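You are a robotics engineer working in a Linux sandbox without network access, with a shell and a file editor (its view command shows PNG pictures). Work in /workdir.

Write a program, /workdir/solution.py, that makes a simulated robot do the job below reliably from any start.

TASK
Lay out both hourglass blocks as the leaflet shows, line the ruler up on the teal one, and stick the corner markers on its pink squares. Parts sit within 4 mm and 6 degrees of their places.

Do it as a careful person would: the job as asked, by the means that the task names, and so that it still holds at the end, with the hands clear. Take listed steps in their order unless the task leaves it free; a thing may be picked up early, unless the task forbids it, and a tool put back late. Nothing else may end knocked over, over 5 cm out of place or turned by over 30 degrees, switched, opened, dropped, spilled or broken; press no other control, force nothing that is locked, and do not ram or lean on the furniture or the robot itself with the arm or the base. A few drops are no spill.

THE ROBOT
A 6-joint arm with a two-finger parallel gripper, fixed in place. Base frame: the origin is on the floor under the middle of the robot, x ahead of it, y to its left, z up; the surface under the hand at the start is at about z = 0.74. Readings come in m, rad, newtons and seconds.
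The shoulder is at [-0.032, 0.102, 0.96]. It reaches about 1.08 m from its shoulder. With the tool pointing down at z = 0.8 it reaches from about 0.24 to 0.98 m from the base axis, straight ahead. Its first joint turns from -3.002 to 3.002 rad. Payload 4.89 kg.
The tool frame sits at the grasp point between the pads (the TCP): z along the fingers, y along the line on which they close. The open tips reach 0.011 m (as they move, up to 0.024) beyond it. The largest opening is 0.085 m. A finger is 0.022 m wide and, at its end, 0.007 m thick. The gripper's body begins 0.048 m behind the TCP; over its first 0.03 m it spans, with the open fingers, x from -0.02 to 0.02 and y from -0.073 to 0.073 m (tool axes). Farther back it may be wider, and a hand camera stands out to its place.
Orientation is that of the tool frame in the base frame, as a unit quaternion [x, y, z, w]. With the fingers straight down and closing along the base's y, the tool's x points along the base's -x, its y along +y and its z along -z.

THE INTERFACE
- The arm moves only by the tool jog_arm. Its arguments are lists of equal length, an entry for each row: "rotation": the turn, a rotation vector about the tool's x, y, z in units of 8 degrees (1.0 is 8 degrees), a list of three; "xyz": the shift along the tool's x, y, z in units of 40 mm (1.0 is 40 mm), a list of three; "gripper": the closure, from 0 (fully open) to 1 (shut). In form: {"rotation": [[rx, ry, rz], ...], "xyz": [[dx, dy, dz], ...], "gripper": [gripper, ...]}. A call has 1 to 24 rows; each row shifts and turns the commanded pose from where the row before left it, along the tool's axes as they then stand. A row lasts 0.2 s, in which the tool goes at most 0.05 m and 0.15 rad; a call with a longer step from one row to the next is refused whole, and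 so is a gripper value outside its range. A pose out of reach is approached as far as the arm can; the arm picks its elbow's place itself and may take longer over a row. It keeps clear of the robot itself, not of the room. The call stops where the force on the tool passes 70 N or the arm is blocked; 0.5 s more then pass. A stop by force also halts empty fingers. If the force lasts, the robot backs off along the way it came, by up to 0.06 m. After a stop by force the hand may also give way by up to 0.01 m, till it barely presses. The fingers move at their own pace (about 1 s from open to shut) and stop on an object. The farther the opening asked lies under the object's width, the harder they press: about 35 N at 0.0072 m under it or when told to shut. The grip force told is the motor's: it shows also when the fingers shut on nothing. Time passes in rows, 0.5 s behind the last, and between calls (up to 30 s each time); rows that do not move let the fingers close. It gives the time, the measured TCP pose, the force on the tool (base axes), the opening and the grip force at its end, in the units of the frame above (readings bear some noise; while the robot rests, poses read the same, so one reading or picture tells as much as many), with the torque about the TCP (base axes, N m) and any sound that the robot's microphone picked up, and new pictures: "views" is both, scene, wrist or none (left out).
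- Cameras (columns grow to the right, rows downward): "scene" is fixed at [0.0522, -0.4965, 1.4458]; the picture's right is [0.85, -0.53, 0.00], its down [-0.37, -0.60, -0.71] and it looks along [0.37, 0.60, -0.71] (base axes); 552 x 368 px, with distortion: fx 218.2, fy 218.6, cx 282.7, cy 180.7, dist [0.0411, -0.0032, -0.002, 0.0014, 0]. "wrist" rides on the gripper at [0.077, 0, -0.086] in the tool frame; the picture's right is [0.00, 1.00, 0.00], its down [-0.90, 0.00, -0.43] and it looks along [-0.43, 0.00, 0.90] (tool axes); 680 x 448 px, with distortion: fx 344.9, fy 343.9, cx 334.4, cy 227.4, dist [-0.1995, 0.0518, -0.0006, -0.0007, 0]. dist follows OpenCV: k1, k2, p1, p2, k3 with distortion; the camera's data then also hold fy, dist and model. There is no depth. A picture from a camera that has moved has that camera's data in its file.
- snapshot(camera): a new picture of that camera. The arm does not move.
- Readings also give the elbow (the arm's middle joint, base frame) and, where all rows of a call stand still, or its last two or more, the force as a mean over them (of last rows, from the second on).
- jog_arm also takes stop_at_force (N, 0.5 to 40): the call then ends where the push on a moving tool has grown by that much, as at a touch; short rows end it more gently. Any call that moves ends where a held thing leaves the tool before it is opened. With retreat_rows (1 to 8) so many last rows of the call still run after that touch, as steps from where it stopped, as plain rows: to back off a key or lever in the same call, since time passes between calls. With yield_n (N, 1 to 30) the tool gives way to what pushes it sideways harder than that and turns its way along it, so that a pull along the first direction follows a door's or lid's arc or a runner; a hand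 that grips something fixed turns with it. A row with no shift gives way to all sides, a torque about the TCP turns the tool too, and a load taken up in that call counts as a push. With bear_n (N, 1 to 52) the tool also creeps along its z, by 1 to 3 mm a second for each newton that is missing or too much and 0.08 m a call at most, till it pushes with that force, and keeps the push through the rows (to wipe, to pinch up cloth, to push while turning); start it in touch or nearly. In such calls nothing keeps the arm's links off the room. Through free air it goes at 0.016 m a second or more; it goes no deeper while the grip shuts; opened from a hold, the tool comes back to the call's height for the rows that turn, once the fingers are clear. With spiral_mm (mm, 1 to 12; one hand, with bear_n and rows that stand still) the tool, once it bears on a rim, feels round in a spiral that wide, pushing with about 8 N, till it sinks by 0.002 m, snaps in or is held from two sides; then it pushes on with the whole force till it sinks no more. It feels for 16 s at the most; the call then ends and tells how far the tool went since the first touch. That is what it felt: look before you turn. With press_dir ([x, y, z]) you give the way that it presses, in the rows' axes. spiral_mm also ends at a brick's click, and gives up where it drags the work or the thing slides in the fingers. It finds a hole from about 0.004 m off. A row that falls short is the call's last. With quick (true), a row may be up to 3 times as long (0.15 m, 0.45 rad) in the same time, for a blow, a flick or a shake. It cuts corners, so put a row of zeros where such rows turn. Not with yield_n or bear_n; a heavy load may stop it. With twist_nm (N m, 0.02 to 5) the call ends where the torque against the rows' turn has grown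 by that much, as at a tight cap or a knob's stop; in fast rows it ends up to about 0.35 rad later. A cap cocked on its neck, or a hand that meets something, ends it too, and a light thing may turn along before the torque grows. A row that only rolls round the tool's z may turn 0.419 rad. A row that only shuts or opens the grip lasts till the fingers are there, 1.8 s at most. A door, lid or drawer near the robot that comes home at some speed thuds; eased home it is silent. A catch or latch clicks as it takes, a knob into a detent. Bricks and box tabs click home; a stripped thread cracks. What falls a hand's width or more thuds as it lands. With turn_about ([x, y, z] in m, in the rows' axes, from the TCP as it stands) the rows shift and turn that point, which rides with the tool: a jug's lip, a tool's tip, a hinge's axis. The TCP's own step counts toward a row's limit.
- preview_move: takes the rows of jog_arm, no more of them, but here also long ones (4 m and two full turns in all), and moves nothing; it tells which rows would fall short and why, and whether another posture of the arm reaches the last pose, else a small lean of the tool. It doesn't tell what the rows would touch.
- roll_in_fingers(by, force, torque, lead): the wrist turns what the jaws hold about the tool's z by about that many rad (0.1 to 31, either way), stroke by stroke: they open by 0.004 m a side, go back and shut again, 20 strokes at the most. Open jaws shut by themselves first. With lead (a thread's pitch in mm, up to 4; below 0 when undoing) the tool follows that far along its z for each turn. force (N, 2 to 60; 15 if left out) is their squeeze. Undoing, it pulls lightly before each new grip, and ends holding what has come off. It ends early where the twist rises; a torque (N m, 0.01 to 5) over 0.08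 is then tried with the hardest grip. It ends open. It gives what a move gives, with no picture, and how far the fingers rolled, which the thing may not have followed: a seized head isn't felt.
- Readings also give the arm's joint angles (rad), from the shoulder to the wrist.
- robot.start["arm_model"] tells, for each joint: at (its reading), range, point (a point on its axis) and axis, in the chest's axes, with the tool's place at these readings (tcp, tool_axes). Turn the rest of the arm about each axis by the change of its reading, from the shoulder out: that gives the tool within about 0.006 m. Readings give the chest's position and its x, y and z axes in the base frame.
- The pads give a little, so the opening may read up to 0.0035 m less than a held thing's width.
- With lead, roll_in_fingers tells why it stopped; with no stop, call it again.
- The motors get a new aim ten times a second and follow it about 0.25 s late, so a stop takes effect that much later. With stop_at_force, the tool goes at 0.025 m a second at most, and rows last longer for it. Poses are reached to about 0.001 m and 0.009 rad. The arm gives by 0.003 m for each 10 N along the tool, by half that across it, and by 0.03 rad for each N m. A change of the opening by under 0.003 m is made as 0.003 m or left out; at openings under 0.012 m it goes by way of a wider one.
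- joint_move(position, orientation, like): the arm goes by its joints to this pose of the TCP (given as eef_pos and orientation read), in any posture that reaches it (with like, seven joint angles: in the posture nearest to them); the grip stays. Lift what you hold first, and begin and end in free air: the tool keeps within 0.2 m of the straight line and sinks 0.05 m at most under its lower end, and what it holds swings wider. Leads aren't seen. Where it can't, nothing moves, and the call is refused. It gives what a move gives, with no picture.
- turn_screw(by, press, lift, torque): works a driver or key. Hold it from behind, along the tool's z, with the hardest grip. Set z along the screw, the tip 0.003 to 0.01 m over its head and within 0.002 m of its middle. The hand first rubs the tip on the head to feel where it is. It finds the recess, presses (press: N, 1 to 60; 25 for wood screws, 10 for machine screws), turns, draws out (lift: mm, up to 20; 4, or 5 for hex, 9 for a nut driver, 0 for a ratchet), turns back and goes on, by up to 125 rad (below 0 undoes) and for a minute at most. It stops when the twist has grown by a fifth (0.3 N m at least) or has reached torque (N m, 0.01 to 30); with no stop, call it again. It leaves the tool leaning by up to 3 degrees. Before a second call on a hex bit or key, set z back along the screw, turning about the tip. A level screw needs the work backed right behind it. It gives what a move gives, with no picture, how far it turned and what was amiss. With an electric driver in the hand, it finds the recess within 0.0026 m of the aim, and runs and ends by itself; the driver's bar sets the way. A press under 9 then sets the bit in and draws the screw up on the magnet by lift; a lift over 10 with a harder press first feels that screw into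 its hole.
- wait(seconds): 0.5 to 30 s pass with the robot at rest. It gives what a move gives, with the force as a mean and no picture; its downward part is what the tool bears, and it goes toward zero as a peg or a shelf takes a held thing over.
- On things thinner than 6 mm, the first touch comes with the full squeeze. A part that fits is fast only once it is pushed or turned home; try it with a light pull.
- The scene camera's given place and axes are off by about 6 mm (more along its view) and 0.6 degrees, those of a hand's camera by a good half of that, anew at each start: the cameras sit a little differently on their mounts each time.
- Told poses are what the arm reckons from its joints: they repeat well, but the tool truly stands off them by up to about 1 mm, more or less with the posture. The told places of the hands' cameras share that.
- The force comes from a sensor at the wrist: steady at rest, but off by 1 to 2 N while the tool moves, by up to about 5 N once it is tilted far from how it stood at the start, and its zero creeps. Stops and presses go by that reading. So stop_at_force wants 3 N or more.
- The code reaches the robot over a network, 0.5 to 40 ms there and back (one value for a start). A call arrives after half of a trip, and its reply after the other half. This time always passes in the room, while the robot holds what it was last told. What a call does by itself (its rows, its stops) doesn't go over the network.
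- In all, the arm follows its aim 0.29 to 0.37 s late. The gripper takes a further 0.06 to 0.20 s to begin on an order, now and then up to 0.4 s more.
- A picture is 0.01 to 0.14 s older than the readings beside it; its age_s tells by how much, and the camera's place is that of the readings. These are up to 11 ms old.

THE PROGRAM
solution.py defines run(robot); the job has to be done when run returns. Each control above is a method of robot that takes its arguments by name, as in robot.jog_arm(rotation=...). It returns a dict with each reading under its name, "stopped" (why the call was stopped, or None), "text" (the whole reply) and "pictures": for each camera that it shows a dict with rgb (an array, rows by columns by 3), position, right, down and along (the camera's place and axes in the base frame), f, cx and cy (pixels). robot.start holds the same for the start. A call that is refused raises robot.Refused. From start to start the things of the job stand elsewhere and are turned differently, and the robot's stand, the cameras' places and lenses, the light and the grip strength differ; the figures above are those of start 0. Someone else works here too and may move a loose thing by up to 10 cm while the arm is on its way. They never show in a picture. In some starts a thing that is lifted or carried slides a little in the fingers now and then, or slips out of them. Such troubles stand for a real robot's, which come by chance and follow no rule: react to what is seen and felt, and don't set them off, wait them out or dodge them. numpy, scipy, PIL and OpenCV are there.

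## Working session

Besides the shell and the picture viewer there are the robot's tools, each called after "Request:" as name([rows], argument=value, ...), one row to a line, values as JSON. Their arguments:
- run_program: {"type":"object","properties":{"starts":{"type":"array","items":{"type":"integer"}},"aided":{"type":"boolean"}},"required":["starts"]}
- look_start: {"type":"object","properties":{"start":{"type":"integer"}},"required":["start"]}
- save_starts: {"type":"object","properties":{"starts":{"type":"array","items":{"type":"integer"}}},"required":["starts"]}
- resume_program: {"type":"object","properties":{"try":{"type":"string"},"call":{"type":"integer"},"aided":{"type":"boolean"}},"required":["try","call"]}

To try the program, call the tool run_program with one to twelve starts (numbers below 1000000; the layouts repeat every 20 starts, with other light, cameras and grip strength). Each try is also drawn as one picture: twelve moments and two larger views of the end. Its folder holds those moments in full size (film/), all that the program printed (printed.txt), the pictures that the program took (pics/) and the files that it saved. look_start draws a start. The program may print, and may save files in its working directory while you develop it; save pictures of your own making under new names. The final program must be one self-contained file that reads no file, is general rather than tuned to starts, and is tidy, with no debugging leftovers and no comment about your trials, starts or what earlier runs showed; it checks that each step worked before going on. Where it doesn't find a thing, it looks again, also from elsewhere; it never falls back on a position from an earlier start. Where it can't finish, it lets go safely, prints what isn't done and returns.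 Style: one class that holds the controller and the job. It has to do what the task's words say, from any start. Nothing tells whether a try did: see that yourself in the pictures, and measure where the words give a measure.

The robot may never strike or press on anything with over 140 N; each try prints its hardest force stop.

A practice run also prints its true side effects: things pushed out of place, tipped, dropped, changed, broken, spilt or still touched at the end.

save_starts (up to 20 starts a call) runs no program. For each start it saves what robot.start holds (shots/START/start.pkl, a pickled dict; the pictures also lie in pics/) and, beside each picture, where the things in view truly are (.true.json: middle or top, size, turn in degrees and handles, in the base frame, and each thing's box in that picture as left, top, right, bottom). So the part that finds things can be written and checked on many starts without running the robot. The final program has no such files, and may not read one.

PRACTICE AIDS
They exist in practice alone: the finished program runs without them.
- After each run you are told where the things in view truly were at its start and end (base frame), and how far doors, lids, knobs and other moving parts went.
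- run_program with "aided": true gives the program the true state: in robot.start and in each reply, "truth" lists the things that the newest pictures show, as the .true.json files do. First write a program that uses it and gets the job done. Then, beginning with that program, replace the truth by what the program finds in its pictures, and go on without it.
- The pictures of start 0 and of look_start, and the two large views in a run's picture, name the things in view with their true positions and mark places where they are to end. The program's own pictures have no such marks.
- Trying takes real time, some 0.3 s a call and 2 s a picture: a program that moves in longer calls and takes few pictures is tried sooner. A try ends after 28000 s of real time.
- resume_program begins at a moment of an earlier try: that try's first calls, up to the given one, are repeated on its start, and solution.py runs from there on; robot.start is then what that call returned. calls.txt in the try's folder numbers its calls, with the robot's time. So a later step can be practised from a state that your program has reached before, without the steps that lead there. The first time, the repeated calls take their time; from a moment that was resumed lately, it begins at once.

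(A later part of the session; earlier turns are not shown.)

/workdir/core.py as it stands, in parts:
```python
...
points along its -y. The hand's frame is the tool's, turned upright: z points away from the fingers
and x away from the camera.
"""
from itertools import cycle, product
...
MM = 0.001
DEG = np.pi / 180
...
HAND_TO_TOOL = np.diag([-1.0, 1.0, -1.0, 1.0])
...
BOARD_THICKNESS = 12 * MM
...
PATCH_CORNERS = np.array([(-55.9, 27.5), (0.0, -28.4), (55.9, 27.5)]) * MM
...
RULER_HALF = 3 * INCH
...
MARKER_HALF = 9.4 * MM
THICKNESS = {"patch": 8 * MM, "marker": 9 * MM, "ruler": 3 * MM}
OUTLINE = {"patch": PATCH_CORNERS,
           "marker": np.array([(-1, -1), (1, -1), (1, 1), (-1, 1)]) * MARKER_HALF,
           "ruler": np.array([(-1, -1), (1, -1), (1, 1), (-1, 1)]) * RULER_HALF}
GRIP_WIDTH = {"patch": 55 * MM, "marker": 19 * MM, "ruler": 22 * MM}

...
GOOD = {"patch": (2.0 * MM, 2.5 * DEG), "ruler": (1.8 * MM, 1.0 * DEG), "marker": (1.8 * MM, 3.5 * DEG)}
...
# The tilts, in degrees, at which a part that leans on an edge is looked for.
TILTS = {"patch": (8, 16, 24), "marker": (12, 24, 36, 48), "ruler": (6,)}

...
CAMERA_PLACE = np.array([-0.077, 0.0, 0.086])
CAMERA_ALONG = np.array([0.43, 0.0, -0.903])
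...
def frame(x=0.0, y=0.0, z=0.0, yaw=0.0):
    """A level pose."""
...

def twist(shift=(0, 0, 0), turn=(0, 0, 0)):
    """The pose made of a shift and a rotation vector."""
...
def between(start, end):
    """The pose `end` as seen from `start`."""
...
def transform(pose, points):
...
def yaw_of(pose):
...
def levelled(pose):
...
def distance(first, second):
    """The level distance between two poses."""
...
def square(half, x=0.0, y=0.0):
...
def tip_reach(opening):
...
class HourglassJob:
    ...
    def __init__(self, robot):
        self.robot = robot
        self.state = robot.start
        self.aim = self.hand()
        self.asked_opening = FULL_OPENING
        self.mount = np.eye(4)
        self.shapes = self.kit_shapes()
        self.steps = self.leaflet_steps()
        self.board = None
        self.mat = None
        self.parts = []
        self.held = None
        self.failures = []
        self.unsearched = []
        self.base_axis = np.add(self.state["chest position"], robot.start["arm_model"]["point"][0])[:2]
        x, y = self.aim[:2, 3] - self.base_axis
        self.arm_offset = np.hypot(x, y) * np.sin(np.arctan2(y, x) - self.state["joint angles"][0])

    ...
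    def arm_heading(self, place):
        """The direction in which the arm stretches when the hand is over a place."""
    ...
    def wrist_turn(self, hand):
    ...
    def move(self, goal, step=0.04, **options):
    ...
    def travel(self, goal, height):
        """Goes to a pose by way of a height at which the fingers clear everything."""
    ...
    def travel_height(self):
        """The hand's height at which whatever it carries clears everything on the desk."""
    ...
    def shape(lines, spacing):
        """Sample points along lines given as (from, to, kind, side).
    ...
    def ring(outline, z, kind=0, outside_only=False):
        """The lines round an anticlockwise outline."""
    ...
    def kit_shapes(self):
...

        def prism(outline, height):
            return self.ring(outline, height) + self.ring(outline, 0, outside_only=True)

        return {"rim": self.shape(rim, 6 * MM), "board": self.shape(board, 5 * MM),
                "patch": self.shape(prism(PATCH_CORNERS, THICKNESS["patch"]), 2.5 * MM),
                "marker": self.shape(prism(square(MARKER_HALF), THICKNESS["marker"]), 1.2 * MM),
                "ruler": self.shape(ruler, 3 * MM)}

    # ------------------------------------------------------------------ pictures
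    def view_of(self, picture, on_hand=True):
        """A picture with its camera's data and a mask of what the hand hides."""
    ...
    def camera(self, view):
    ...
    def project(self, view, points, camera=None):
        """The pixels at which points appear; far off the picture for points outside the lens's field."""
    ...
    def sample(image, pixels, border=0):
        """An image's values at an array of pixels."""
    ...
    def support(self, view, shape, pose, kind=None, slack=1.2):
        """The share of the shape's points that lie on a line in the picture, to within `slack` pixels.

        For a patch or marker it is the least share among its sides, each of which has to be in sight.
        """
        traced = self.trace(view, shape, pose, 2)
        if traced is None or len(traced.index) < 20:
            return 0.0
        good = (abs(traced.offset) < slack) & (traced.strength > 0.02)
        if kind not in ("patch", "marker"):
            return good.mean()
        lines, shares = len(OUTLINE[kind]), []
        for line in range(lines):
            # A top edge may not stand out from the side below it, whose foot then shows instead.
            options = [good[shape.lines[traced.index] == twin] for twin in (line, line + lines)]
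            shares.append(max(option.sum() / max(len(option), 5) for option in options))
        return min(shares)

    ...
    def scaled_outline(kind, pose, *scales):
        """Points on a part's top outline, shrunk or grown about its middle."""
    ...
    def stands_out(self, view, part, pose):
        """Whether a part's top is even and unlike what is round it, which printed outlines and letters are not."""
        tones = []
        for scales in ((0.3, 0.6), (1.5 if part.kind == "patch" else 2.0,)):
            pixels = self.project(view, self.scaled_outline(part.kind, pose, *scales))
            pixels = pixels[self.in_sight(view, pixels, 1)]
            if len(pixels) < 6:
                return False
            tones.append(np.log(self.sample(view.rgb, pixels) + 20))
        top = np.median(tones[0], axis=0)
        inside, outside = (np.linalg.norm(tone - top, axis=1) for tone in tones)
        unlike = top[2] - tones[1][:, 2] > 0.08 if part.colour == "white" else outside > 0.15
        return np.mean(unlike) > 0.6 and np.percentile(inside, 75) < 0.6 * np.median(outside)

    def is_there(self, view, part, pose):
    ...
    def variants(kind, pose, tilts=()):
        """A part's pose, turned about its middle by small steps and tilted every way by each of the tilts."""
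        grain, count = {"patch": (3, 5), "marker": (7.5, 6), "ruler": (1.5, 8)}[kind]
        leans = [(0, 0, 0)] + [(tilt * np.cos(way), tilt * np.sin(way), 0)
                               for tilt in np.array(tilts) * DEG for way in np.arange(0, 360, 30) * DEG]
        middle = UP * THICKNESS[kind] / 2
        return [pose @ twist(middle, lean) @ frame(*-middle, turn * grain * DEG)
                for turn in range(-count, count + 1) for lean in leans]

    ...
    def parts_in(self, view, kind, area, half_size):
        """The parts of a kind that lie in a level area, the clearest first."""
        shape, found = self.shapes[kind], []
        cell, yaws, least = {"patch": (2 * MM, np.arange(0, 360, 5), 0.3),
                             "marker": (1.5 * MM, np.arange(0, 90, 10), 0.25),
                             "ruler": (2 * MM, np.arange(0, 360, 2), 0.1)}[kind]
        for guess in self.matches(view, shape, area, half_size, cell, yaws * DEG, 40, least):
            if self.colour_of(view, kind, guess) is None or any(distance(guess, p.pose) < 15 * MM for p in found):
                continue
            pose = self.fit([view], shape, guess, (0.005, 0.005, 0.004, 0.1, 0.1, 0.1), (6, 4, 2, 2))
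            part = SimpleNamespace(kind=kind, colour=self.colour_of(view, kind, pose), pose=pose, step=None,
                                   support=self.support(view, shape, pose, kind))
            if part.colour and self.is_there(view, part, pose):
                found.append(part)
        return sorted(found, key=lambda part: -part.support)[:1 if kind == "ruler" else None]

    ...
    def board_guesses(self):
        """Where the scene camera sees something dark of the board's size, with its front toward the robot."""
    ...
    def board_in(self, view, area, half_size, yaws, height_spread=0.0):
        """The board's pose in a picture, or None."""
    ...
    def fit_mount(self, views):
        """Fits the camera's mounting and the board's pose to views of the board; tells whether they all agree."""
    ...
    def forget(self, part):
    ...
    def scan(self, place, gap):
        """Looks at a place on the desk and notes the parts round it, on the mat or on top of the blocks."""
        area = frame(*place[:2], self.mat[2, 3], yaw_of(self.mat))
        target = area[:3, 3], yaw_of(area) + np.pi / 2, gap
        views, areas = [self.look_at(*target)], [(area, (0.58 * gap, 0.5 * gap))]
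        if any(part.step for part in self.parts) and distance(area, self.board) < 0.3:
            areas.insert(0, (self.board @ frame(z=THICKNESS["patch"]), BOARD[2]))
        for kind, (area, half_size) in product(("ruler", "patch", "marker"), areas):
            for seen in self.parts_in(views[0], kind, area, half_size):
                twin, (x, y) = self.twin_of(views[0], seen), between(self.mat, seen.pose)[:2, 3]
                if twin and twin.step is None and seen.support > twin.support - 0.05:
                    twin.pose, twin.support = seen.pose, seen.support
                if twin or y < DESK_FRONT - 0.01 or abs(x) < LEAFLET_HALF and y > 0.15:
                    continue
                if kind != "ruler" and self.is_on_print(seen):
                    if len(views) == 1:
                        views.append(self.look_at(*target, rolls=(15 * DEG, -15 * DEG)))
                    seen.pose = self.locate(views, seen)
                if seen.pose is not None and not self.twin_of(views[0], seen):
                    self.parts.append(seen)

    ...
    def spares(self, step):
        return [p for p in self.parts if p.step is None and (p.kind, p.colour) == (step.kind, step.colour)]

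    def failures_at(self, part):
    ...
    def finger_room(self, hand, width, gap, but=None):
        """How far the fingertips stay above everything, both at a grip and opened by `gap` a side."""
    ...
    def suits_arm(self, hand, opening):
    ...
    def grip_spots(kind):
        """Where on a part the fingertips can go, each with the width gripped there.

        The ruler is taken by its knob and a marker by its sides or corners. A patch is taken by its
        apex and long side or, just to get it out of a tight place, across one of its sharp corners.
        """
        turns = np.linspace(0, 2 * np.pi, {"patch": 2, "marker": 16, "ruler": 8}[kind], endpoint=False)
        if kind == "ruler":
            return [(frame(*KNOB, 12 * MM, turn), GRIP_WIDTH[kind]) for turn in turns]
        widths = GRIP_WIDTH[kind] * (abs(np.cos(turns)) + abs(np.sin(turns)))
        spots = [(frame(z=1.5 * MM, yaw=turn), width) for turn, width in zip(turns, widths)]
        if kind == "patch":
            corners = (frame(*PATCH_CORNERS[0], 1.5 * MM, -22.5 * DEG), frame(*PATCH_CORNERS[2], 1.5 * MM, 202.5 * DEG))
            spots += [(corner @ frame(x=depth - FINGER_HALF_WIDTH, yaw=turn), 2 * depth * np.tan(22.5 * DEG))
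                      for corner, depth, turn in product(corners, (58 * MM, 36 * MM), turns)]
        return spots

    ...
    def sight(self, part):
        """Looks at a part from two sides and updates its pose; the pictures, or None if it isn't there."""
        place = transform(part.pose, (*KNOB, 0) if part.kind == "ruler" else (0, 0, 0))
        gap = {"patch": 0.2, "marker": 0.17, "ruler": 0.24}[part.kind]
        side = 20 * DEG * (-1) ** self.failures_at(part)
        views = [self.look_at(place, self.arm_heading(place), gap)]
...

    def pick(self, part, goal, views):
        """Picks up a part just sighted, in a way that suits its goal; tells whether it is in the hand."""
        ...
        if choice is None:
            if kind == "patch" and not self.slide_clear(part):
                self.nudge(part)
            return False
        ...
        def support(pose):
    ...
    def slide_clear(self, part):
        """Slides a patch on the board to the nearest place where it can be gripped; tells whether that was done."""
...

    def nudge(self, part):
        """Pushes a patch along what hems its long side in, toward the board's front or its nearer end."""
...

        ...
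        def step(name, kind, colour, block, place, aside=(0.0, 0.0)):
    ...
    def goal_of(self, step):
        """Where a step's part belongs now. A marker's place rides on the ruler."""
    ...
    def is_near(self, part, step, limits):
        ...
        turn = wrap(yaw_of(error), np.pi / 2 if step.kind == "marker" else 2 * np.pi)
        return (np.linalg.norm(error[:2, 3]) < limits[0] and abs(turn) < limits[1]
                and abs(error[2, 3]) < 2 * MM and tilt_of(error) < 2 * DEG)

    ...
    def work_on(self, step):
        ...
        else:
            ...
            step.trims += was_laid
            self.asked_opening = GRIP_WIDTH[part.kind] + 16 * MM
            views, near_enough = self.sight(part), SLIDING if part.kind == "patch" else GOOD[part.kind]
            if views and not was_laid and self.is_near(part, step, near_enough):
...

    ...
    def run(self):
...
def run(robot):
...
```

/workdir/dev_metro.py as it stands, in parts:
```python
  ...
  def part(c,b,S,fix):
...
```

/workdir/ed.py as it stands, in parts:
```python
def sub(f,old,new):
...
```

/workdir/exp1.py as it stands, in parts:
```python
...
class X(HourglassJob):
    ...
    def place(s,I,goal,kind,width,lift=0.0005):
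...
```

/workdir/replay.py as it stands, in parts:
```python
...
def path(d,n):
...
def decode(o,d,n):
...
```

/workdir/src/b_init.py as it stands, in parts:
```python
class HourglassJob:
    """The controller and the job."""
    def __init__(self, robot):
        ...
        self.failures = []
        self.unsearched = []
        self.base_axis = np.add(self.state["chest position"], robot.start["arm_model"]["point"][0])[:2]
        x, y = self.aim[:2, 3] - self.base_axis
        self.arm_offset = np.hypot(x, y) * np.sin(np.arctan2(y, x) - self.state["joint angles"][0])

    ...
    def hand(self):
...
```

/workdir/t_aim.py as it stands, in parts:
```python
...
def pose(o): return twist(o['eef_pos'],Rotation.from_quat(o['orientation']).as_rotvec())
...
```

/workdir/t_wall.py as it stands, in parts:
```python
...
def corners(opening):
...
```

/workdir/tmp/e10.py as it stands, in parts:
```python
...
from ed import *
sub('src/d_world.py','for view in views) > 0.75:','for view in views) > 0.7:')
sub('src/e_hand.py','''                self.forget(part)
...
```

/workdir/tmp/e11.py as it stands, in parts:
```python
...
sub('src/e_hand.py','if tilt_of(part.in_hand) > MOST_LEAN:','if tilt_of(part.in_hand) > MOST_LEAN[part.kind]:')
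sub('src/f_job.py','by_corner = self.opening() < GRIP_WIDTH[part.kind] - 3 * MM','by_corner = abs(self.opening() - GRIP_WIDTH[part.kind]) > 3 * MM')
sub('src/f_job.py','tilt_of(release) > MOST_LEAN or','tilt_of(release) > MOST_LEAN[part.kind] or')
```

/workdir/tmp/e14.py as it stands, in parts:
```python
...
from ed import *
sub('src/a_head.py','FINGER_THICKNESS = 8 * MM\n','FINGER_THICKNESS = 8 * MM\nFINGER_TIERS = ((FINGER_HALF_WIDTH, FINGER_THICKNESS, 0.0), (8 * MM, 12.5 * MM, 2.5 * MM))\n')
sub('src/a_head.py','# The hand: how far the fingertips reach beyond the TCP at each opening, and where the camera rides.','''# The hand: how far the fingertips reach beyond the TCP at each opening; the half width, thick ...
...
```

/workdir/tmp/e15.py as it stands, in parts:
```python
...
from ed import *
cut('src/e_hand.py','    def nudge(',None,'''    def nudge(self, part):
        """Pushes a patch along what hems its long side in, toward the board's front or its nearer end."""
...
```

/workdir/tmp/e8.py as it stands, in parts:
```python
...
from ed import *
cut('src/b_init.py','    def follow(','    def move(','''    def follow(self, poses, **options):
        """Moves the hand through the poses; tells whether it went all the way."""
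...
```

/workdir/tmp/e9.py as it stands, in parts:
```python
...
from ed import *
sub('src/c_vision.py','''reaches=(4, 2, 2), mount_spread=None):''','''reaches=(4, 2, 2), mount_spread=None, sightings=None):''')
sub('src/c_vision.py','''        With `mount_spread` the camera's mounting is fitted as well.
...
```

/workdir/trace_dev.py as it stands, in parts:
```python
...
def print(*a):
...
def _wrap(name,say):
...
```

View /workdir/tmp/a.png

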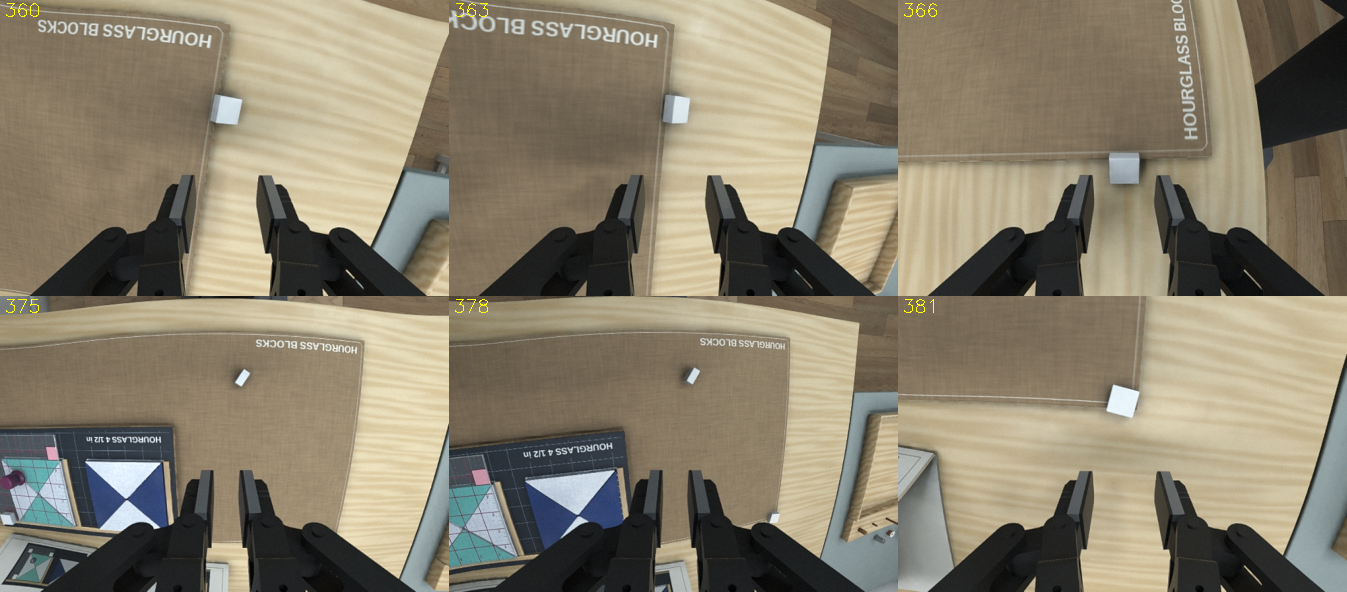

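```bash
cd /workdir && cat ed.py trace_dev.py build.py | head -150; cat mkresume.py | head -40; cat odd.sh
```

```text
def sub(f,old,new):
    f='/workdir/'+f; s=open(f).read(); assert old in s,(f,old[:60]); open(f,'w').write(s.replace(old,new))
def cut(f,a,b,new):
    f='/workdir/'+f; s=open(f).read(); i=s.index(a); j=s.index(b,i) if b else len(s); open(f,'w').write(s[:i]+new+s[j:])
# ---- development tracing (not part of the final program)
import pickle as _pk, time as _t, functools as _f
np.set_printoptions(suppress=True,precision=1,linewidth=170)
def _p(p): return '(%.1f %.1f %.1f y%.1f t%.1f)'%(*(p[:3,3]*1000),yaw_of(p)/DEG,tilt_of(p)/DEG)
import builtins as _b
_T=[]
def print(*a):
    _T.append(' '.join(map(str,a)))
    if _L.get('loud') or _T[-1].startswith(('Not done','All parts','The ')): _b.print(*a)
_V=[]; _L={'truth':None,'n':0}
class _Robot:
    def __init__(s,r): s.r=r; s.start=r.start; s.Refused=r.Refused
    def __getattr__(s,k):
        f=getattr(s.r,k)
        def g(**kw):
            o=f(**kw); _L['n']+=1
            if o.get('truth') and k=='snapshot': _L['truth']=o['truth']
            _V.append((k,kw,o))
            if o.get('stopped') and 'changed by as much' not in o['stopped']: print('   STOPPED',_L['n'],o['stopped'][:150],o.get('ft_force'))
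            for l in o['text'].split('\n'):
                if 'sound' in l or 'hear' in l or 'click' in l or 'thud' in l: print('   SOUND',_L['n'],l[:150])
            if k=='preview_move' and 'would fall short' in o['text']: print('   short',o['text'][17:130])
            return o
        return g
def _wrap(name,say):
    f=getattr(HourglassJob,name)
    def g(self,*a,**k):
        r=f(self,*a,**k); t=say(self,r,*a)
        if t: print('%4.0f #%d %s %s'%(self.state['time'],_L['n'],name,t))
        return r
    setattr(HourglassJob,name,g)
def _err(s,st):
    p=s.part_of(st); e=between(s.goal_of(st),p.pose); d=between(s.board,p.pose)[:2,3]-between(s.board,s.goal_of(st))[:2,3]
    return '%d:%.1f,%.1f,%.1f'%([i for i,x in enumerate(s.steps) if x is st][0],*(d*1000),wrap(yaw_of(e),np.pi/2 if st.kind=='marker' else 2*np.pi)/DEG)
_wrap('find_board',lambda s,r:_p(s.board) if r is not None else 'NONE')
_wrap('calibrate',lambda s,r,v:'%s %s mount %s'%(r,_p(s.board),s.mount[:3,3]*1000))
_wrap('get_ready',lambda s,r:'mat '+_p(s.mat))
def _loose(s): return ' '.join('%s-%s'%(p.colour[0],p.kind[0])+str((between(s.mat,p.pose)[:3,3]*1000).round().astype(int).tolist()).replace(' ','') for p in s.parts if not p.step)
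_wrap('survey',lambda s,r,*a:_loose(s))
_wrap('sight',lambda s,r,p:'%s %s %s'%(p.colour,p.kind,_p(p.pose) if r is not None else 'GONE'))
_wrap('pick',lambda s,r,p,g,v:'%s %s w %.1f'%(r or 'FAILED',_p(p.pose),s.opening()*1000)+(' in hand '+_p(p.in_hand) if r else ''))
_wrap('see_held',lambda s,r,v:'%s %s sup %.2f'%(r or 'FAILED',_p(s.held.in_hand),s.support(v,s.shapes[s.held.kind],v.hand@s.held.in_hand,'patch' if s.held.kind=='patch' else None)))
_wrap('follow',lambda s,r,*a:('MISS %s'%((s.hand()[:3,3]-s.aim[:3,3])*1000)) if np.linalg.norm(s.hand()[:3,3]-s.aim[:3,3])>0.0035 else None)
_wrap('first_in_reach',lambda s,r,p,c:None if r is None or (r.lean==0 and r.gap>0.007 and r.cost<20) else 'CHOICE turn %.0f lean %.0f gap %.0f off %.0f w %.0f'%(yaw_of(r.spot)/DEG,r.lean/DEG,r.gap/MM,r.offset/MM,r.width/MM))
_wrap('hover',lambda s,r,g:None if r else 'FAILED')
_wrap('find_board_again',lambda s,r:'AGAIN %s'%r)
_wrap('board_in',lambda s,r,*a:('BOARD SEARCH '+(_p(r) if r is not None else 'none')) if s.parts else None)
_wrap('set_aside',lambda s,r,*a:'ASIDE')
_wrap('slide_clear',lambda s,r,*a:'ROOM %s'%r)
_wrap('nudge',lambda s,r,*a:'ROOM')
_wrap('lower',lambda s,r,g:'%s dz %.1f'%(r or 'FAILED',((s.hand()@s.held.in_hand)[2,3]-g[2,3])*1000) if s.held else 'LOST')
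_wrap('clear_away',lambda s,r,p:'CLEAR')
_wrap('scan',lambda s,r,p,g:'SCAN '+_loose(s) if g<0.4 else None)
_wrap('slide',lambda s,r,p,sh:'%s %s'%(r or 'FAILED',sh*1000))
_wrap('measure',lambda s,r,v,p:None if any(q is p for q in s.parts) else 'MISSING '+p.step.name)
_wrap('inspect',lambda s,r,b:' '.join(_err(s,st) for st in s.steps if st.block==b and s.part_of(st))+' B'+_p(s.board))
_STATE=None
def _main(j): j.run()
def run(robot):
    if _STATE:
        import base64,zlib
        j=HourglassJob.__new__(HourglassJob); d=_pk.loads(zlib.decompress(base64.b64decode(_STATE))); _L['n']=d.pop('n'); vars(j).update(d); j.robot=_Robot(robot); j.shapes=j.kit_shapes(); j.get_ready=lambda:True
    else: j=HourglassJob(_Robot(robot))
    _L['loud']=type(robot).__name__=='Fake'; _L['job']=j; t0=_t.process_time()
    try: _main(j)
    finally:
        print('cpu %.0f s, pictures %d'%(_t.process_time()-t0,sum(k=='snapshot' for k,_,_ in _V)))
        if type(robot).__name__!='Fake':
            for k,kw,o in _V:
                for p in (o.get('pictures') or {}).values(): p['rgb']=None
            open('trace.txt','w').write('\n'.join(_T)+'\n')
            _pk.dump((dict(robot.start),_V),open('log.pkl','wb'))
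import glob,sys
text=''.join(open(f).read() for f in sorted(glob.glob('src/*.py')))
open('core.py','w').write(text)
for extra in sys.argv[1:]: text+='\n\n'+open(extra).read()
open('solution.py','w').write(text)
"""mkresume.py RUN CALL [extra]: builds solution.py to go on from the job's state after that call"""
import sys,pickle,base64,zlib,subprocess
from replay import *
J,F,ns=replay(sys.argv[1],int(sys.argv[2]))
d={k:v for k,v in vars(J).items() if k not in('robot','shapes','get_ready')}; d['state']={k:v for k,v in d['state'].items() if k!='pictures'}; d['n']=F.n
open('tmp/state.py','w').write('_STATE=%r\n'%base64.b64encode(zlib.compress(pickle.dumps(d))).decode())
subprocess.run(['python3','build.py','trace_dev.py','tmp/state.py']+sys.argv[3:])
#!/bin/bash
# odd.sh RUNDIR [n]: the unusual lines of a trace
grep -E "FAILED|MISS |CHOICE|GONE|SEARCH|ASIDE|LOST|MISSING|ROOM|CLEAR|STOPPED|SOUND|SCAN|AGAIN|NONE|False|refused|Not done|All parts|cpu" $1/trace.txt | cut -c1-${3:-140} | head -${2:-25}
```

Request:
save_starts(starts=[686])

```text
shots/686: start.pkl, pics/000_scene.true.json, pics/000_wrist.true.json
```

```bash
cd /workdir && cat shots/686/pics/000_scene.true.json | python3 -c "
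import json,sys
t=json.load(sys.stdin)
for e in (t if isinstance(t,list) else t.get('things',t)):
    if 'marker' in str(e): print(e)
" && python3 - <<'E'
from ed import sub
sub('src/a_head.py','''and x away from the camera.
"""''','''and x away from the camera. A marker that stands on a narrow side after a fall is a part of its own
kind, "upended", with its long way along x.
"""''')
sub('src/a_head.py','''THICKNESS = {"patch": 8 * MM, "marker": 9 * MM, "ruler": 3 * MM}
OUTLINE = {"patch": PATCH_CORNERS,
           "marker": np.array([(-1, -1), (1, -1), (1, 1), (-1, 1)]) * MARKER_HALF,
           "ruler": np.array([(-1, -1), (1, -1), (1, 1), (-1, 1)]) * RULER_HALF}
''','''THICKNESS = {"patch": 8 * MM, "marker": 9 * MM, "upended": 2 * MARKER_HALF, "ruler": 3 * MM}
UNIT_SQUARE = np.array([(-1, -1), (1, -1), (1, 1), (-1, 1)])
OUTLINE = {"patch": PATCH_CORNERS, "marker": UNIT_SQUARE * MARKER_HALF,
           "upended": UNIT_SQUARE * (MARKER_HALF, THICKNESS["marker"] / 2), "ruler": UNIT_SQUARE * RULER_HALF}
''')
sub('src/a_head.py','"marker": (12, 24, 36, 48), "ruler": (6,)}','"marker": (12, 24, 36, 48), "upended": (12,), "ruler": (6,)}')
sub('src/b_init.py','''        self.unsearched = []
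''','''        self.unsearched = []
        self.marker_fell = False
''')
sub('src/c_vision.py','''        def prism(outline, height):
            return self.ring(outline, height) + self.ring(outline, 0, outside_only=True)

        return {"rim": self.shape(rim, 6 * MM), "board": self.shape(board, 5 * MM),
                "patch": self.shape(prism(PATCH_CORNERS, THICKNESS["patch"]), 2.5 * MM),
                "marker": self.shape(prism(square(MARKER_HALF), THICKNESS["marker"]), 1.2 * MM),
                "ruler": self.shape(ruler, 3 * MM)}
''','''        def prism(kind, spacing):
            top, foot = self.ring(OUTLINE[kind], THICKNESS[kind]), self.ring(OUTLINE[kind], 0, outside_only=True)
            return self.shape(top + foot, spacing)

        return {"rim": self.shape(rim, 6 * MM), "board": self.shape(board, 5 * MM), "ruler": self.shape(ruler, 3 * MM),
                "patch": prism("patch", 2.5 * MM), "marker": prism("marker", 1.2 * MM),
                "upended": prism("upended", 1.2 * MM)}
''')
sub('src/c_vision.py','if kind not in ("patch", "marker"):','if kind in (None, "ruler"):')
sub('src/c_vision.py','"marker": (7.5, 6), "ruler": (1.5, 8)}','"marker": (7.5, 6), "upended": (7.5, 3), "ruler": (1.5, 8)}')
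sub('src/c_vision.py','''                             "ruler": (2 * MM, np.arange(0, 360, 2), 0.1)}[kind]''','''                             "upended": (1.2 * MM, np.arange(0, 180, 10), 0.25),
                             "ruler": (2 * MM, np.arange(0, 360, 2), 0.1)}[kind]''')
E
python3 build.py trace_dev.py
cat > t_up.py <<'E'
"""offline test of the upended-marker detection on run 028_start686"""
import json,glob,os,pickle,sys,time
from core import *
class R: start=pickle.load(open('shots/686/start.pkl','rb'))
J=HourglassJob(R); d='runs/028_start686'
def load(n,w=0.03):
    f='%s/pics/%03d_wrist.png'%(d,n); c=json.load(open(f[:-4]+'.json')); c['rgb']=cv2.imread(f)[...,::-1].copy()
    v0=J.view_of(R.start['pictures']['wrist']) if not hasattr(J,'rel') else None
    if v0: J.rel=between(v0.told,v0.hand)
    told=twist(c['position'],Rotation.from_matrix(np.stack([c['right'],c['down'],c['along']],1)).as_rotvec())
    tool=told@J.rel@HAND_TO_TOOL
    J.state=dict(R.start,eef_pos=tool[:3,3],orientation=Rotation.from_matrix(tool[:3,:3]).as_quat(),grip_width=w)
    return J.view_of(c)
V=[load(n,0.085) for n in (3,7,10,14,18,21)]
g=J.board_guesses()[0]
J.board=J.board_in(V[0],g,(0.25,0.2),np.arange(0,360,2)*DEG,0.01); J.mat=J.board@frame(z=-BOARD_THICKNESS)
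print(J.fit_mount(V),J.mount[:3,3]); J.mat=J.board@frame(z=-BOARD_THICKNESS)
pickle.dump((J.mount,J.board,J.mat,J.base_axis,J.arm_offset),open('tmp/s686.pkl','wb'))
if __name__=='__main__':
  for f in sorted(glob.glob(d+'/pics/*_wrist.png')):
    n=int(os.path.basename(f)[:3])
    if not 420<n<560: continue
    v=load(n); cam=J.camera(v); s=transform(v.hand,CAMERA_PLACE); h=cam[2,3]-J.mat[2,3]
    ray=v.hand[:3,:3]@transform(twist(turn=(0,10*DEG,0)),CAMERA_ALONG); gap=h/-ray[2]; place=s+ray*gap
    area=frame(*place[:2],J.mat[2,3],yaw_of(J.mat)); t=time.time()
    found=J.parts_in(v,'upended',area,(0.58*gap,0.5*gap))
    print(n,'%.2f'%gap,'true off',(between(area,frame(.288,.252))[:2,3]/np.array([0.58*gap,0.5*gap])).round(1),[((p.pose[:3,3]*1000).round().tolist(),round(yaw_of(p.pose)/DEG),round(p.support,2)) for p in found],'%.1fs'%(time.time()-t))
E
python3 t_up.py
```

```text
{'name': 'white corner marker', 'centre': [0.238, 0.225, 0.752], 'size': [0.019, 0.019, 0.009], 'yaw': -52.0, 'tilt': 0, 'foot_top_z': [0.748, 0.757], 'box': [195, 259, 201, 264]}
True [-0.0020752   0.0010934   0.00270437]
421 0.30 true off [-0.1 -0.2] [([288.0, 253.0, 750.0], 12, np.float64(1.0)), ([439.0, 212.0, 745.0], -46, np.float64(0.8)), ([240.0, 244.0, 747.0], -45, np.float64(0.71)), ([455.0, 195.0, 748.0], -46, np.float64(0.53))] 0.3s
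424 0.30 true off [-0.1 -0.2] [([288.0, 253.0, 747.0], 12, np.float64(1.0)), ([189.0, 295.0, 748.0], -44, np.float64(1.0)), ([224.0, 260.0, 745.0], -44, np.float64(0.87)), ([240.0, 244.0, 746.0], -48, np.float64(0.57))] 0.3s
427 0.17 true off [ 1.6 -3. ] [] 0.1s
431 0.17 true off [ 1.6 -3. ] [] 0.1s
434 0.14 true off [ 2. -3.] [] 0.1s
441 0.16 true off [-3.7 -1.2] [([590.0, 131.0, 757.0], -45, np.float64(0.86)), ([604.0, 118.0, 752.0], -45, np.float64(0.73))] 0.2s
452 0.22 true off [-2.5 -1.5] [([657.0, 104.0, 758.0], 42, np.float64(1.0)), ([626.0, 48.0, 756.0], 41, np.float64(1.0)), ([731.0, 122.0, 746.0], -42, np.float64(0.87)), ([696.0, 141.0, 752.0], 46, np.float64(0.57))] 0.2s
455 0.47 true off [-0.9 -0.4] [([287.0, 260.0, 750.0], 12, np.float64(1.0)), ([479.0, 172.0, 747.0], -45, np.float64(1.0)), ([248.0, 231.0, 747.0], -43, np.float64(1.0)), ([615.0, 128.0, 749.0], -44, np.float64(1.0)), ([641.0, 90.0, 749.0], 45, np.float64(1.0)), ([442.0, 209.0, 748.0], -46, np.float64(1.0)), ([662.0, 107.0, 749.0], 46, np.float64(1.0)), ([460.0, 191.0, 748.0], -45, np.float64(0.71)), ([423.0, 229.0, 747.0], -43, np.float64(0.67))] 0.3s
458 0.47 true off [-0.9 -0.4] [([289.0, 252.0, 749.0], 13, np.float64(1.0)), ([427.0, 224.0, 748.0], -45, np.float64(1.0)), ([462.0, 189.0, 748.0], -45, np.float64(1.0)), ([254.0, 229.0, 747.0], -44, np.float64(1.0)), ([484.0, 167.0, 746.0], -44, np.float64(1.0)), ([622.0, 135.0, 749.0], -46, np.float64(0.86)), ([445.0, 209.0, 747.0], -45, np.float64(0.57))] 0.3s
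461 0.47 true off [-2.  -0.4] [([668.0, 74.0, 750.0], -45, np.float64(1.0)), ([650.0, 91.0, 750.0], -45, np.float64(1.0)), ([642.0, 121.0, 749.0], 124, np.float64(0.93))] 0.3s
465 0.47 true off [-2.  -0.3] [] 0.3s
468 0.47 true off [ 0.2 -0.4] [([289.0, 250.0, 749.0], 13, np.float64(1.0)), ([459.0, 193.0, 748.0], -46, np.float64(1.0)), ([478.0, 175.0, 747.0], -44, np.float64(1.0)), ([226.0, 253.0, 748.0], -44, np.float64(1.0)), ([198.0, 281.0, 748.0], -45, np.float64(1.0)), ([441.0, 212.0, 749.0], -45, np.float64(1.0)), ([177.0, 302.0, 748.0], -45, np.float64(1.0)), ([158.0, 325.0, 748.0], -44, np.float64(1.0)), ([426.0, 226.0, 749.0], -43, np.float64(0.93)), ([212.0, 267.0, 749.0], -47, np.float64(0.86)), ([507.0, 334.0, 747.0], 42, np.float64(0.57))] 0.3s
471 0.30 true off [-1.5 -1. ] [([632.0, 45.0, 751.0], 43, np.float64(1.0)), ([662.0, 101.0, 749.0], 46, np.float64(0.57))] 0.3s
474 0.30 true off [-1.5 -1. ] [([663.0, 133.0, 748.0], -44, np.float64(1.0)), ([640.0, 86.0, 754.0], 44, np.float64(1.0)), ([461.0, 194.0, 747.0], -43, np.float64(0.73)), ([443.0, 212.0, 748.0], -42, np.float64(0.6))] 0.2s
478 0.30 true off [-0.  -1.2] [([443.0, 220.0, 749.0], -45, np.float64(1.0)), ([503.0, 332.0, 747.0], 41, np.float64(0.86)), ([462.0, 202.0, 750.0], -45, np.float64(0.71))] 0.3s
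481 0.30 true off [-0.  -1.2] [([445.0, 220.0, 750.0], -45, np.float64(0.93)), ([463.0, 201.0, 751.0], -44, np.float64(0.87))] 0.3s
484 0.30 true off [-0.  0.] [([289.0, 254.0, 749.0], 12, np.float64(1.0)), ([456.0, 194.0, 748.0], -47, np.float64(0.87)), ([238.0, 241.0, 748.0], -44, np.float64(0.87)), ([180.0, 299.0, 745.0], -45, np.float64(0.87)), ([439.0, 211.0, 747.0], -47, np.float64(0.67)), ([215.0, 264.0, 749.0], -45, np.float64(0.57))] 0.2s
487 0.30 true off [-0.  0.] [([288.0, 253.0, 750.0], 12, np.float64(1.0)), ([206.0, 274.0, 747.0], -45, np.float64(1.0)), ([237.0, 242.0, 746.0], -46, np.float64(1.0)), ([184.0, 295.0, 747.0], -45, np.float64(1.0)), ([165.0, 314.0, 747.0], -45, np.float64(1.0)), ([217.0, 262.0, 749.0], -45, np.float64(0.93))] 0.3s
490 0.30 true off [ 1.3 -0.1] [] 0.3s
493 0.30 true off [ 1.3 -1.6] [] 0.3s
496 0.30 true off [-1.5  0.1] [] 0.2s
499 0.30 true off [-1.5  0.1] [([443.0, 209.0, 746.0], -45, np.float64(0.87)), ([529.0, 122.0, 749.0], 46, np.float64(0.67))] 0.2s
503 0.30 true off [-2.9  0.1] [] 0.2s
506 0.30 true off [-2.9  0.1] [] 0.2s
509 0.30 true off [-3.9 -0.1] [] 0.3s
513 0.30 true off [-3.9 -1.6] [] 0.2s
516 0.30 true off [-2.9 -1.2] [([673.0, 162.0, 747.0], 35, np.float64(0.73))] 0.3s
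519 0.30 true off [-2.9 -1.2] [([708.0, 115.0, 749.0], -45, np.float64(0.87))] 0.2s
522 0.47 true off [-0.9 -0.3] [([289.0, 253.0, 749.0], 12, np.float64(1.0)), ([479.0, 172.0, 747.0], -44, np.float64(1.0)), ([615.0, 128.0, 750.0], -45, np.float64(1.0)), ([249.0, 231.0, 747.0], -44, np.float64(1.0)), ([442.0, 210.0, 748.0], -46, np.float64(1.0)), ([662.0, 107.0, 749.0], 44, np.float64(1.0)), ([423.0, 229.0, 747.0], -45, np.float64(0.93)), ([641.0, 90.0, 749.0], 43, np.float64(0.87)), ([460.0, 191.0, 748.0], -45, np.float64(0.57))] 0.3s
525 0.47 true off [-2.  -0.3] [([667.0, 73.0, 750.0], -45, np.float64(1.0)), ([625.0, 58.0, 750.0], 44, np.float64(1.0))] 0.3s
530 0.47 true off [-2.  -0.3] [([640.0, 91.0, 749.0], 46, np.float64(1.0))] 0.3s
533 0.47 true off [ 0.2 -0.4] [([289.0, 251.0, 749.0], 12, np.float64(1.0)), ([458.0, 194.0, 748.0], -45, np.float64(1.0)), ([477.0, 176.0, 747.0], -44, np.float64(1.0)), ([225.0, 253.0, 748.0], -45, np.float64(1.0)), ([440.0, 212.0, 748.0], -46, np.float64(1.0)), ([200.0, 278.0, 748.0], -44, np.float64(1.0)), ([176.0, 302.0, 749.0], -46, np.float64(1.0)), ([155.0, 323.0, 748.0], -44, np.float64(0.87)), ([426.0, 226.0, 749.0], -43, np.float64(0.73)), ([211.0, 267.0, 749.0], -46, np.float64(0.71)), ([510.0, 340.0, 748.0], 40, np.float64(0.57))] 0.3s
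536 0.30 true off [-1.8 -1.6] [([659.0, 106.0, 753.0], 46, np.float64(1.0)), ([640.0, 87.0, 751.0], 45, np.float64(1.0))] 0.2s
539 0.30 true off [-0.4 -1.8] [([605.0, 456.0, 749.0], -48, np.float64(0.86)), ([581.0, 485.0, 749.0], -49, np.float64(0.57))] 0.2s
542 0.30 true off [-0.4 -0.5] [([288.0, 254.0, 748.0], 12, np.float64(1.0)), ([243.0, 245.0, 747.0], -47, np.float64(0.57))] 0.2s
545 0.30 true off [-0.4 -0.5] [([287.0, 253.0, 748.0], 13, np.float64(1.0)), ([191.0, 296.0, 747.0], -46, np.float64(1.0)), ([224.0, 263.0, 748.0], -47, np.float64(0.93)), ([212.0, 274.0, 747.0], -43, np.float64(0.86)), ([437.0, 211.0, 747.0], -44, np.float64(0.86))] 0.2s
548 0.30 true off [ 1.  -0.6] [([288.0, 253.0, 749.0], 13, np.float64(1.0))] 0.3s
551 0.30 true off [ 1.  -2.1] [] 0.3s
555 0.30 true off [-1.8 -0.4] [([632.0, 48.0, 753.0], -47, np.float64(1.0)), ([460.0, 190.0, 747.0], -45, np.float64(0.71)), ([530.0, 124.0, 747.0], 45, np.float64(0.67))] 0.3s
558 0.30 true off [-3.3 -0.5] [] 0.2s
```

```bash
cd /workdir && cat > t_up2.py <<'E'
from t_up import *
T=[];F=[]
for f in sorted(glob.glob(d+'/pics/*_wrist.png')):
    n=int(os.path.basename(f)[:3])
    if not 420<n<640: continue
    v=load(n); cam=J.camera(v); s=transform(v.hand,CAMERA_PLACE); h=cam[2,3]-J.mat[2,3]
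    ray=v.hand[:3,:3]@transform(twist(turn=(0,10*DEG,0)),CAMERA_ALONG); gap=h/-ray[2]; place=s+ray*gap
    if gap<0.25: continue
    area=frame(*place[:2],J.mat[2,3],yaw_of(J.mat))
    for p in J.parts_in(v,'upended',area,(0.58*gap,0.5*gap)):
        px=J.project(v,J.scaled_outline('upended',p.pose,0.3,0.6)); ins=np.log(J.sample(v.rgb,px)+20)[:,2]
        px=J.project(v,J.scaled_outline('upended',p.pose,2.0)); out=np.log(J.sample(v.rgb,px)+20)[:,2]
        fld=np.linalg.norm(J.sample(v.field,J.project(v,J.scaled_outline('upended',p.pose,0.1,0.2))),axis=1).mean()
        r=(n,round(gap,2),np.median(ins).round(2),(np.median(ins)-np.median(out)).round(2),(np.percentile(ins,90)-np.percentile(ins,10)).round(2),(np.median(ins)-np.percentile(out,90)).round(2),fld.round(2),J.support(v,J.shapes['upended'],p.pose).round(2))
        (T if distance(p.pose,frame(.288,.252))<0.012 else F).append([float(x) for x in r]+(p.pose[:2,3]*1000).round().tolist())
np.set_printoptions(suppress=True,precision=2,linewidth=150)
print('n gap top contrast spread mincontrast field sup')
print(np.array(T)); F=np.array(F); print(len(F)); print(np.percentile(F,[0,10,50,90,100],axis=0)); print(F[np.argsort(-F[:,5])][:12])
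E
python3 t_up2.py
```

```text
True [-0.0020752   0.0010934   0.00270437]
n gap top contrast spread mincontrast field sup
[[421.     0.3    5.59   0.83   0.02   0.76   0.01   1.   288.   253.  ]
 [424.     0.3    5.52   0.8    0.01   0.75   0.02   0.95 288.   253.  ]
 [455.     0.47   5.57   0.75   0.06   0.72   0.49   0.92 287.   260.  ]
 [458.     0.47   5.58   0.74   0.06   0.72   0.7    0.83 289.   252.  ]
 [468.     0.47   5.61   0.81   0.01   0.77   0.22   1.   289.   250.  ]
 [484.     0.3    5.56   0.81   0.01   0.76   0.01   1.   289.   254.  ]
 [487.     0.3    5.62   0.7    0.01   0.68   0.01   1.   288.   253.  ]
 [522.     0.47   5.61   0.75   0.03   0.71   0.47   0.95 289.   253.  ]
 [533.     0.47   5.62   0.81   0.01   0.76   0.21   1.   289.   251.  ]
 [542.     0.3    5.54   0.83   0.01   0.77   0.01   0.98 288.   254.  ]
 [545.     0.3    5.6    0.79   0.01   0.76   0.02   0.95 287.   253.  ]
 [548.     0.3    5.62   0.79   0.     0.46   0.02   1.   288.   253.  ]
 [576.     0.47   5.61   0.72   0.02   0.69   0.43   0.95 282.   259.  ]
 [582.     0.47   5.61   0.75   0.01   0.71   0.16   1.   289.   250.  ]
 [595.     0.3    5.56   0.84   0.01   0.78   0.01   1.   289.   253.  ]
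 [604.     0.3    5.53   0.79   0.01   0.75   0.01   1.   289.   253.  ]
 [607.     0.3    5.62   0.74   0.     0.71   0.01   0.95 288.   253.  ]
 [610.     0.47   5.61   0.75   0.05   0.72   0.48   0.91 286.   260.  ]
 [621.     0.47   5.6    0.82   0.01   0.78   0.22   1.   289.   251.  ]
 [636.     0.3    5.62   0.72   0.     0.7    0.04   1.   289.   253.  ]
 [639.     0.3    5.62   0.77   0.01   0.71   0.01   1.   289.   253.  ]]
151
[[421.     0.3    4.81   0.1    0.01  -0.55   0.02   0.59 155.    45.  ]
 [458.     0.3    5.12   0.25   0.03  -0.08   0.17   0.73 191.    90.  ]
 [533.     0.47   5.27   0.44   0.29   0.06   0.34   0.85 445.   211.  ]
 [621.     0.47   5.51   0.68   0.57   0.3    0.59   1.   650.   302.  ]
 [639.     0.47   5.62   0.83   0.86   0.43   0.76   1.   708.   485.  ]]
[[468.     0.47   5.25   0.72   0.29   0.43   0.26   0.8  426.   226.  ]
 [455.     0.47   5.21   0.64   0.48   0.38   0.19   0.68 423.   229.  ]
 [582.     0.47   5.3    0.7    0.28   0.38   0.31   0.92 427.   225.  ]
 [576.     0.47   5.29   0.62   0.51   0.37   0.18   0.77 426.   225.  ]
 [424.     0.3    5.22   0.44   0.52   0.36   0.38   0.67 240.   244.  ]
 [487.     0.3    5.41   0.47   0.5    0.36   0.37   0.95 237.   242.  ]
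 [468.     0.47   5.12   0.55   0.33   0.34   0.42   0.8  459.   193.  ]
 [458.     0.47   5.2    0.64   0.35   0.34   0.14   0.77 427.   224.  ]
 [636.     0.3    5.39   0.46   0.5    0.34   0.34   0.74 235.   240.  ]
 [610.     0.47   5.26   0.65   0.48   0.34   0.24   0.7  423.   229.  ]
 [533.     0.47   5.2    0.67   0.23   0.33   0.2    0.83 426.   226.  ]
 [539.     0.3    5.35   0.52   0.13   0.33   0.18   0.89 605.   456.  ]]
```

```bash
cd /workdir && python3 - <<'E'
from ed import sub
sub('src/c_vision.py','''        return np.mean(unlike) > 0.6 and np.percentile(inside, 75) < 0.6 * np.median(outside)
''','''        unevenness = min(0.6 * np.median(outside), 0.12 if part.kind == "upended" else np.inf)
        return np.mean(unlike) > 0.6 and np.percentile(inside, 75) < unevenness
''')
sub('src/d_world.py','''        for kind, (area, half_size) in product(("ruler", "patch", "marker"), areas):
''','''        for kind, (area, half_size) in product(["ruler", "patch", "marker"] + ["upended"] * self.marker_fell, areas):
''')
sub('src/d_world.py','''        return [p for p in self.parts if p.step is None and (p.kind, p.colour) == (step.kind, step.colour)]
''','''        kinds = ("marker", "upended") if step.kind == "marker" else (step.kind,)
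        return [p for p in self.parts if p.step is None and p.kind in kinds and p.colour == step.colour]
''')
sub('src/e_hand.py','''        apex and long side or, just to get it out of a tight place, across one of its sharp corners.
        """
''','''        apex and long side or, just to get it out of a tight place, across one of its sharp corners.
        An upended marker isn't gripped at all.
        """
        if kind == "upended":
            return []
''')
sub('src/e_hand.py','"marker": 0.17, "ruler": 0.24}','"marker": 0.17, "upended": 0.17, "ruler": 0.24}')
sub('src/e_hand.py','''            if kind == "patch" and not self.slide_clear(part):
''','''            if kind == "upended":
                self.tip_over(part)
            elif kind == "patch" and not self.slide_clear(part):
''')
sub('src/e_hand.py','''            self.held = None
            self.unsearched''','''            self.marker_fell |= self.held.kind == "marker"
            self.held = None
            self.unsearched''')
s=open('src/e_hand.py').read()
i=s.index('    def nudge(self, part):')
s=s[:i]+'''    def push(self, part, start, end):
        """Pushes a part gently with the shut fingers from one pose to another; tells whether they have room for it."""
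        if not all(self.finger_room(pose, 0, 0, part) > MM and self.suits_arm(pose, 0) for pose in (start, end)):
            return False
        self.asked_opening = 0.0
        if self.travel(frame(z=0.015) @ start, self.travel_height()):
            if self.move(start, 3 * MM, stop_at_force=4):
                self.move(end, 4 * MM, stop_at_force=4)
            self.move(frame(z=0.03) @ self.aim, 0.01)
        self.forget(part)
        self.unsearched.append(end[:3, 3])
        return True

    def nudge(self, part):
        """Pushes a patch along what hems its long side in, toward the board's front or its nearer end."""
        behind_board = between(part.pose, self.board @ frame(y=0.2))
        for side in np.array([1, -1]) * np.sign(behind_board[0, 3]):
            places = transform(levelled(part.pose), [(side * x, -0.01, tip_reach(0) + 2 * MM) for x in (0.048, -0.025)])
            if self.push(part, *(frame(*place, self.arm_heading(places[0])) for place in places)):
                return

    def tip_over(self, part):
        """Pushes an upended marker high up on a broad face, so that it falls flat."""
        for turn in (_TURN,):
            way = levelled(part.pose) @ frame(z=13 * MM + tip_reach(0), yaw=turn * DEG)
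            hand = frame(yaw=np.pi * (abs(self.wrist_turn(way)) > np.pi / 2))
            if self.push(part, way @ frame(x=-22 * MM) @ hand, way @ frame(x=2 * MM) @ hand):
                return

'''
open('src/e_hand.py','w').write(s)
sub('src/f_job.py','''        return (np.linalg.norm(error[:2, 3]) < limits[0] and abs(turn) < limits[1]
''','''        return (part.kind == step.kind and np.linalg.norm(error[:2, 3]) < limits[0] and abs(turn) < limits[1]
''')
sub('src/f_job.py','GRIP_WIDTH[part.kind] + 16 * MM','GRIP_WIDTH[step.kind] + 16 * MM')
sub('src/f_job.py','SLIDING if part.kind == "patch" else GOOD[part.kind]','SLIDING if step.kind == "patch" else GOOD[step.kind]')
sub('trace_dev.py',"_wrap('nudge',","_wrap('tip_over',lambda s,r,*a:'ROOM')\n_wrap('nudge',")
E
tail -c 200 src/e_hand.py | cat -A | tail -4; head -c 200 src/f_job.py | cat -A | head -3
cat > mk686.py <<'E'
"""builds a solution that goes on after the slip in 028_start686 (call 372)"""
import sys,pickle,base64,zlib,subprocess
subprocess.run(['python3','build.py'])
from core import *
class R: start=pickle.load(open('shots/686/start.pkl','rb'))
J=HourglassJob(R); J.mount,J.board,J.mat,J.base_axis,J.arm_offset=pickle.load(open('tmp/s686.pkl','rb'))
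for st in J.steps[:10]:
    J.parts.append(SimpleNamespace(kind=st.kind,colour=st.colour,pose=J.goal_of(st),step=st,support=1.0))
J.marker_fell=True; J.asked_opening=0.014
d={k:v for k,v in vars(J).items() if k not in('robot','shapes','state')}; d['n']=372
open('tmp/state.py','w').write('_STATE=%r\n_TURN=%s\n'%(base64.b64encode(zlib.compress(pickle.dumps(d))).decode(),sys.argv[1])+'''
def _say(j):
    for t in _L['truth'] or []:
        if 'marker' in t['name']: _b.print(t['centre'],t['yaw'],t['tilt'])
def _main(j):
    j.state=j.robot.start; j.aim=j.hand()
    j.scan(j.hand()[:3,3],0.3); _say(j)
'''+(open(sys.argv[2]).read() if len(sys.argv)>2 else '    j.run()\n'))
subprocess.run(['python3','build.py','trace_dev.py','tmp/state.py'])
E
cat > tmp/tail1.py <<'E'
    p=next(p for p in j.parts if p.kind=='upended')
    v=j.sight(p); j.pick(p,p.pose,v)
    j.scan(j.unsearched.pop(),0.3); _say(j)
    for p in [p for p in j.parts if p.step is None and distance(p.pose,frame(.288,.252))<0.06]: j.sight(p)
    _b.print('\n'.join(_T))
E
python3 mk686.py 90 tmp/tail1.py
```

```text
            hand = frame(yaw=np.pi * (abs(self.wrist_turn(way)) > np.pi / 2))$
            if self.push(part, way @ frame(x=-22 * MM) @ hand, way @ frame(x=2 * MM) @ hand):$
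                return$
$
    # ------------------------------------------------------------------ the job$
$
    @staticmethod$/workdir/mk686.py:11: DeprecationWarning: Pickle, copy, and deepcopy support will be removed from itertools in Python 3.14.
  open('tmp/state.py','w').write('_STATE=%r\n_TURN=%s\n'%(base64.b64encode(zlib.compress(pickle.dumps(d))).decode(),sys.argv[1])+'''
```

Request:
resume_program(try="028_start686", call=372, aided=true)

```text
start 686: the program ran to its end; ended at 552 s after 28 calls; force stops 0; side effects: none; picture: runs/030_start686/film.png
truly, at the start (base frame, m): gridded layout board middle [0.573, 0.18, 0.756], turned -45.0 degrees; white triangle patch middle [0.43, 0.352, 0.752], turned 45.0 degrees; navy triangle patch middle [0.231, 0.459, 0.749], turned -140.0 degrees; white triangle patch middle [0.765, -0.166, 0.752], turned -43.0 degrees; navy triangle patch middle [0.43, 0.112, 0.752], turned -50.0 degrees; teal triangle patch middle [0.364, 0.418, 0.752], turned 45.0 degrees; white triangle patch middle [0.635, -0.079, 0.752], turned -135.0 degrees; teal triangle patch middle [0.29, 0.155, 0.75], turned 14.0 degrees; white triangle patch middle [0.523, -0.038, 0.752], turned 90.0 degrees; knobbed square ruler middle [0.846, 0.002, 0.761], turned 136.0 degrees; white corner marker middle [0.238, 0.225, 0.752], turned -52.0 degrees; brown project board middle [0.535, 0.141, 0.744], turned -45.0 degrees; hourglass blocks leaflet middle [0.718, 0.36, 0.873], turned -49.0 degrees
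truly, at the end (base frame, m): gridded layout board middle [0.574, 0.181, 0.756], turned -45.0 degrees; white triangle patch middle [0.605, 0.167, 0.764], turned 45.0 degrees; navy triangle patch middle [0.538, 0.236, 0.764], turned -135.0 degrees; white triangle patch middle [0.537, 0.277, 0.764], turned -45.0 degrees; navy triangle patch middle [0.496, 0.276, 0.764], turned 45.0 degrees; teal triangle patch middle [0.606, 0.126, 0.764], turned 135.0 degrees; white triangle patch middle [0.497, 0.235, 0.764], turned 135.0 degrees; teal triangle patch middle [0.647, 0.167, 0.764], turned -45.0 degrees; white triangle patch middle [0.647, 0.126, 0.764], turned -135.0 degrees; knobbed square ruler middle [0.627, 0.118, 0.781], turned -45.0 degrees; white corner marker middle [0.285, 0.27, 0.757], turned -168.0 degrees; white corner marker middle [0.708, 0.132, 0.775], turned -135.0 degrees; brown project board middle [0.535, 0.142, 0.744], turned -45.0 degrees; hourglass blocks leaflet middle [0.718, 0.36, 0.873], turned -49.0 degrees
[0.351, 0.536, 0.752] 124.0 0
[0.288, 0.252, 0.757] -168.0 90
[0.708, 0.132, 0.775] -135.0 0
[0.285, 0.27, 0.757] -168.0 90
[0.708, 0.132, 0.775] -135.0 0
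 520 #378 scan SCAN w-m[12,27,23] w-u[-253,-151,1]
 528 #384 sight white upended (288.4 252.9 748.3 y11.8 t0.0)
 539 #388 tip_over ROOM
 539 #388 pick FAILED (288.4 252.9 748.3 y11.8 t0.0) w 0.0
 545 #394 scan SCAN w-m[11,27,21] w-u[-269,-140,1]
 552 #400 sight white upended (284.7 270.3 748.3 y11.6 t0.0)
```

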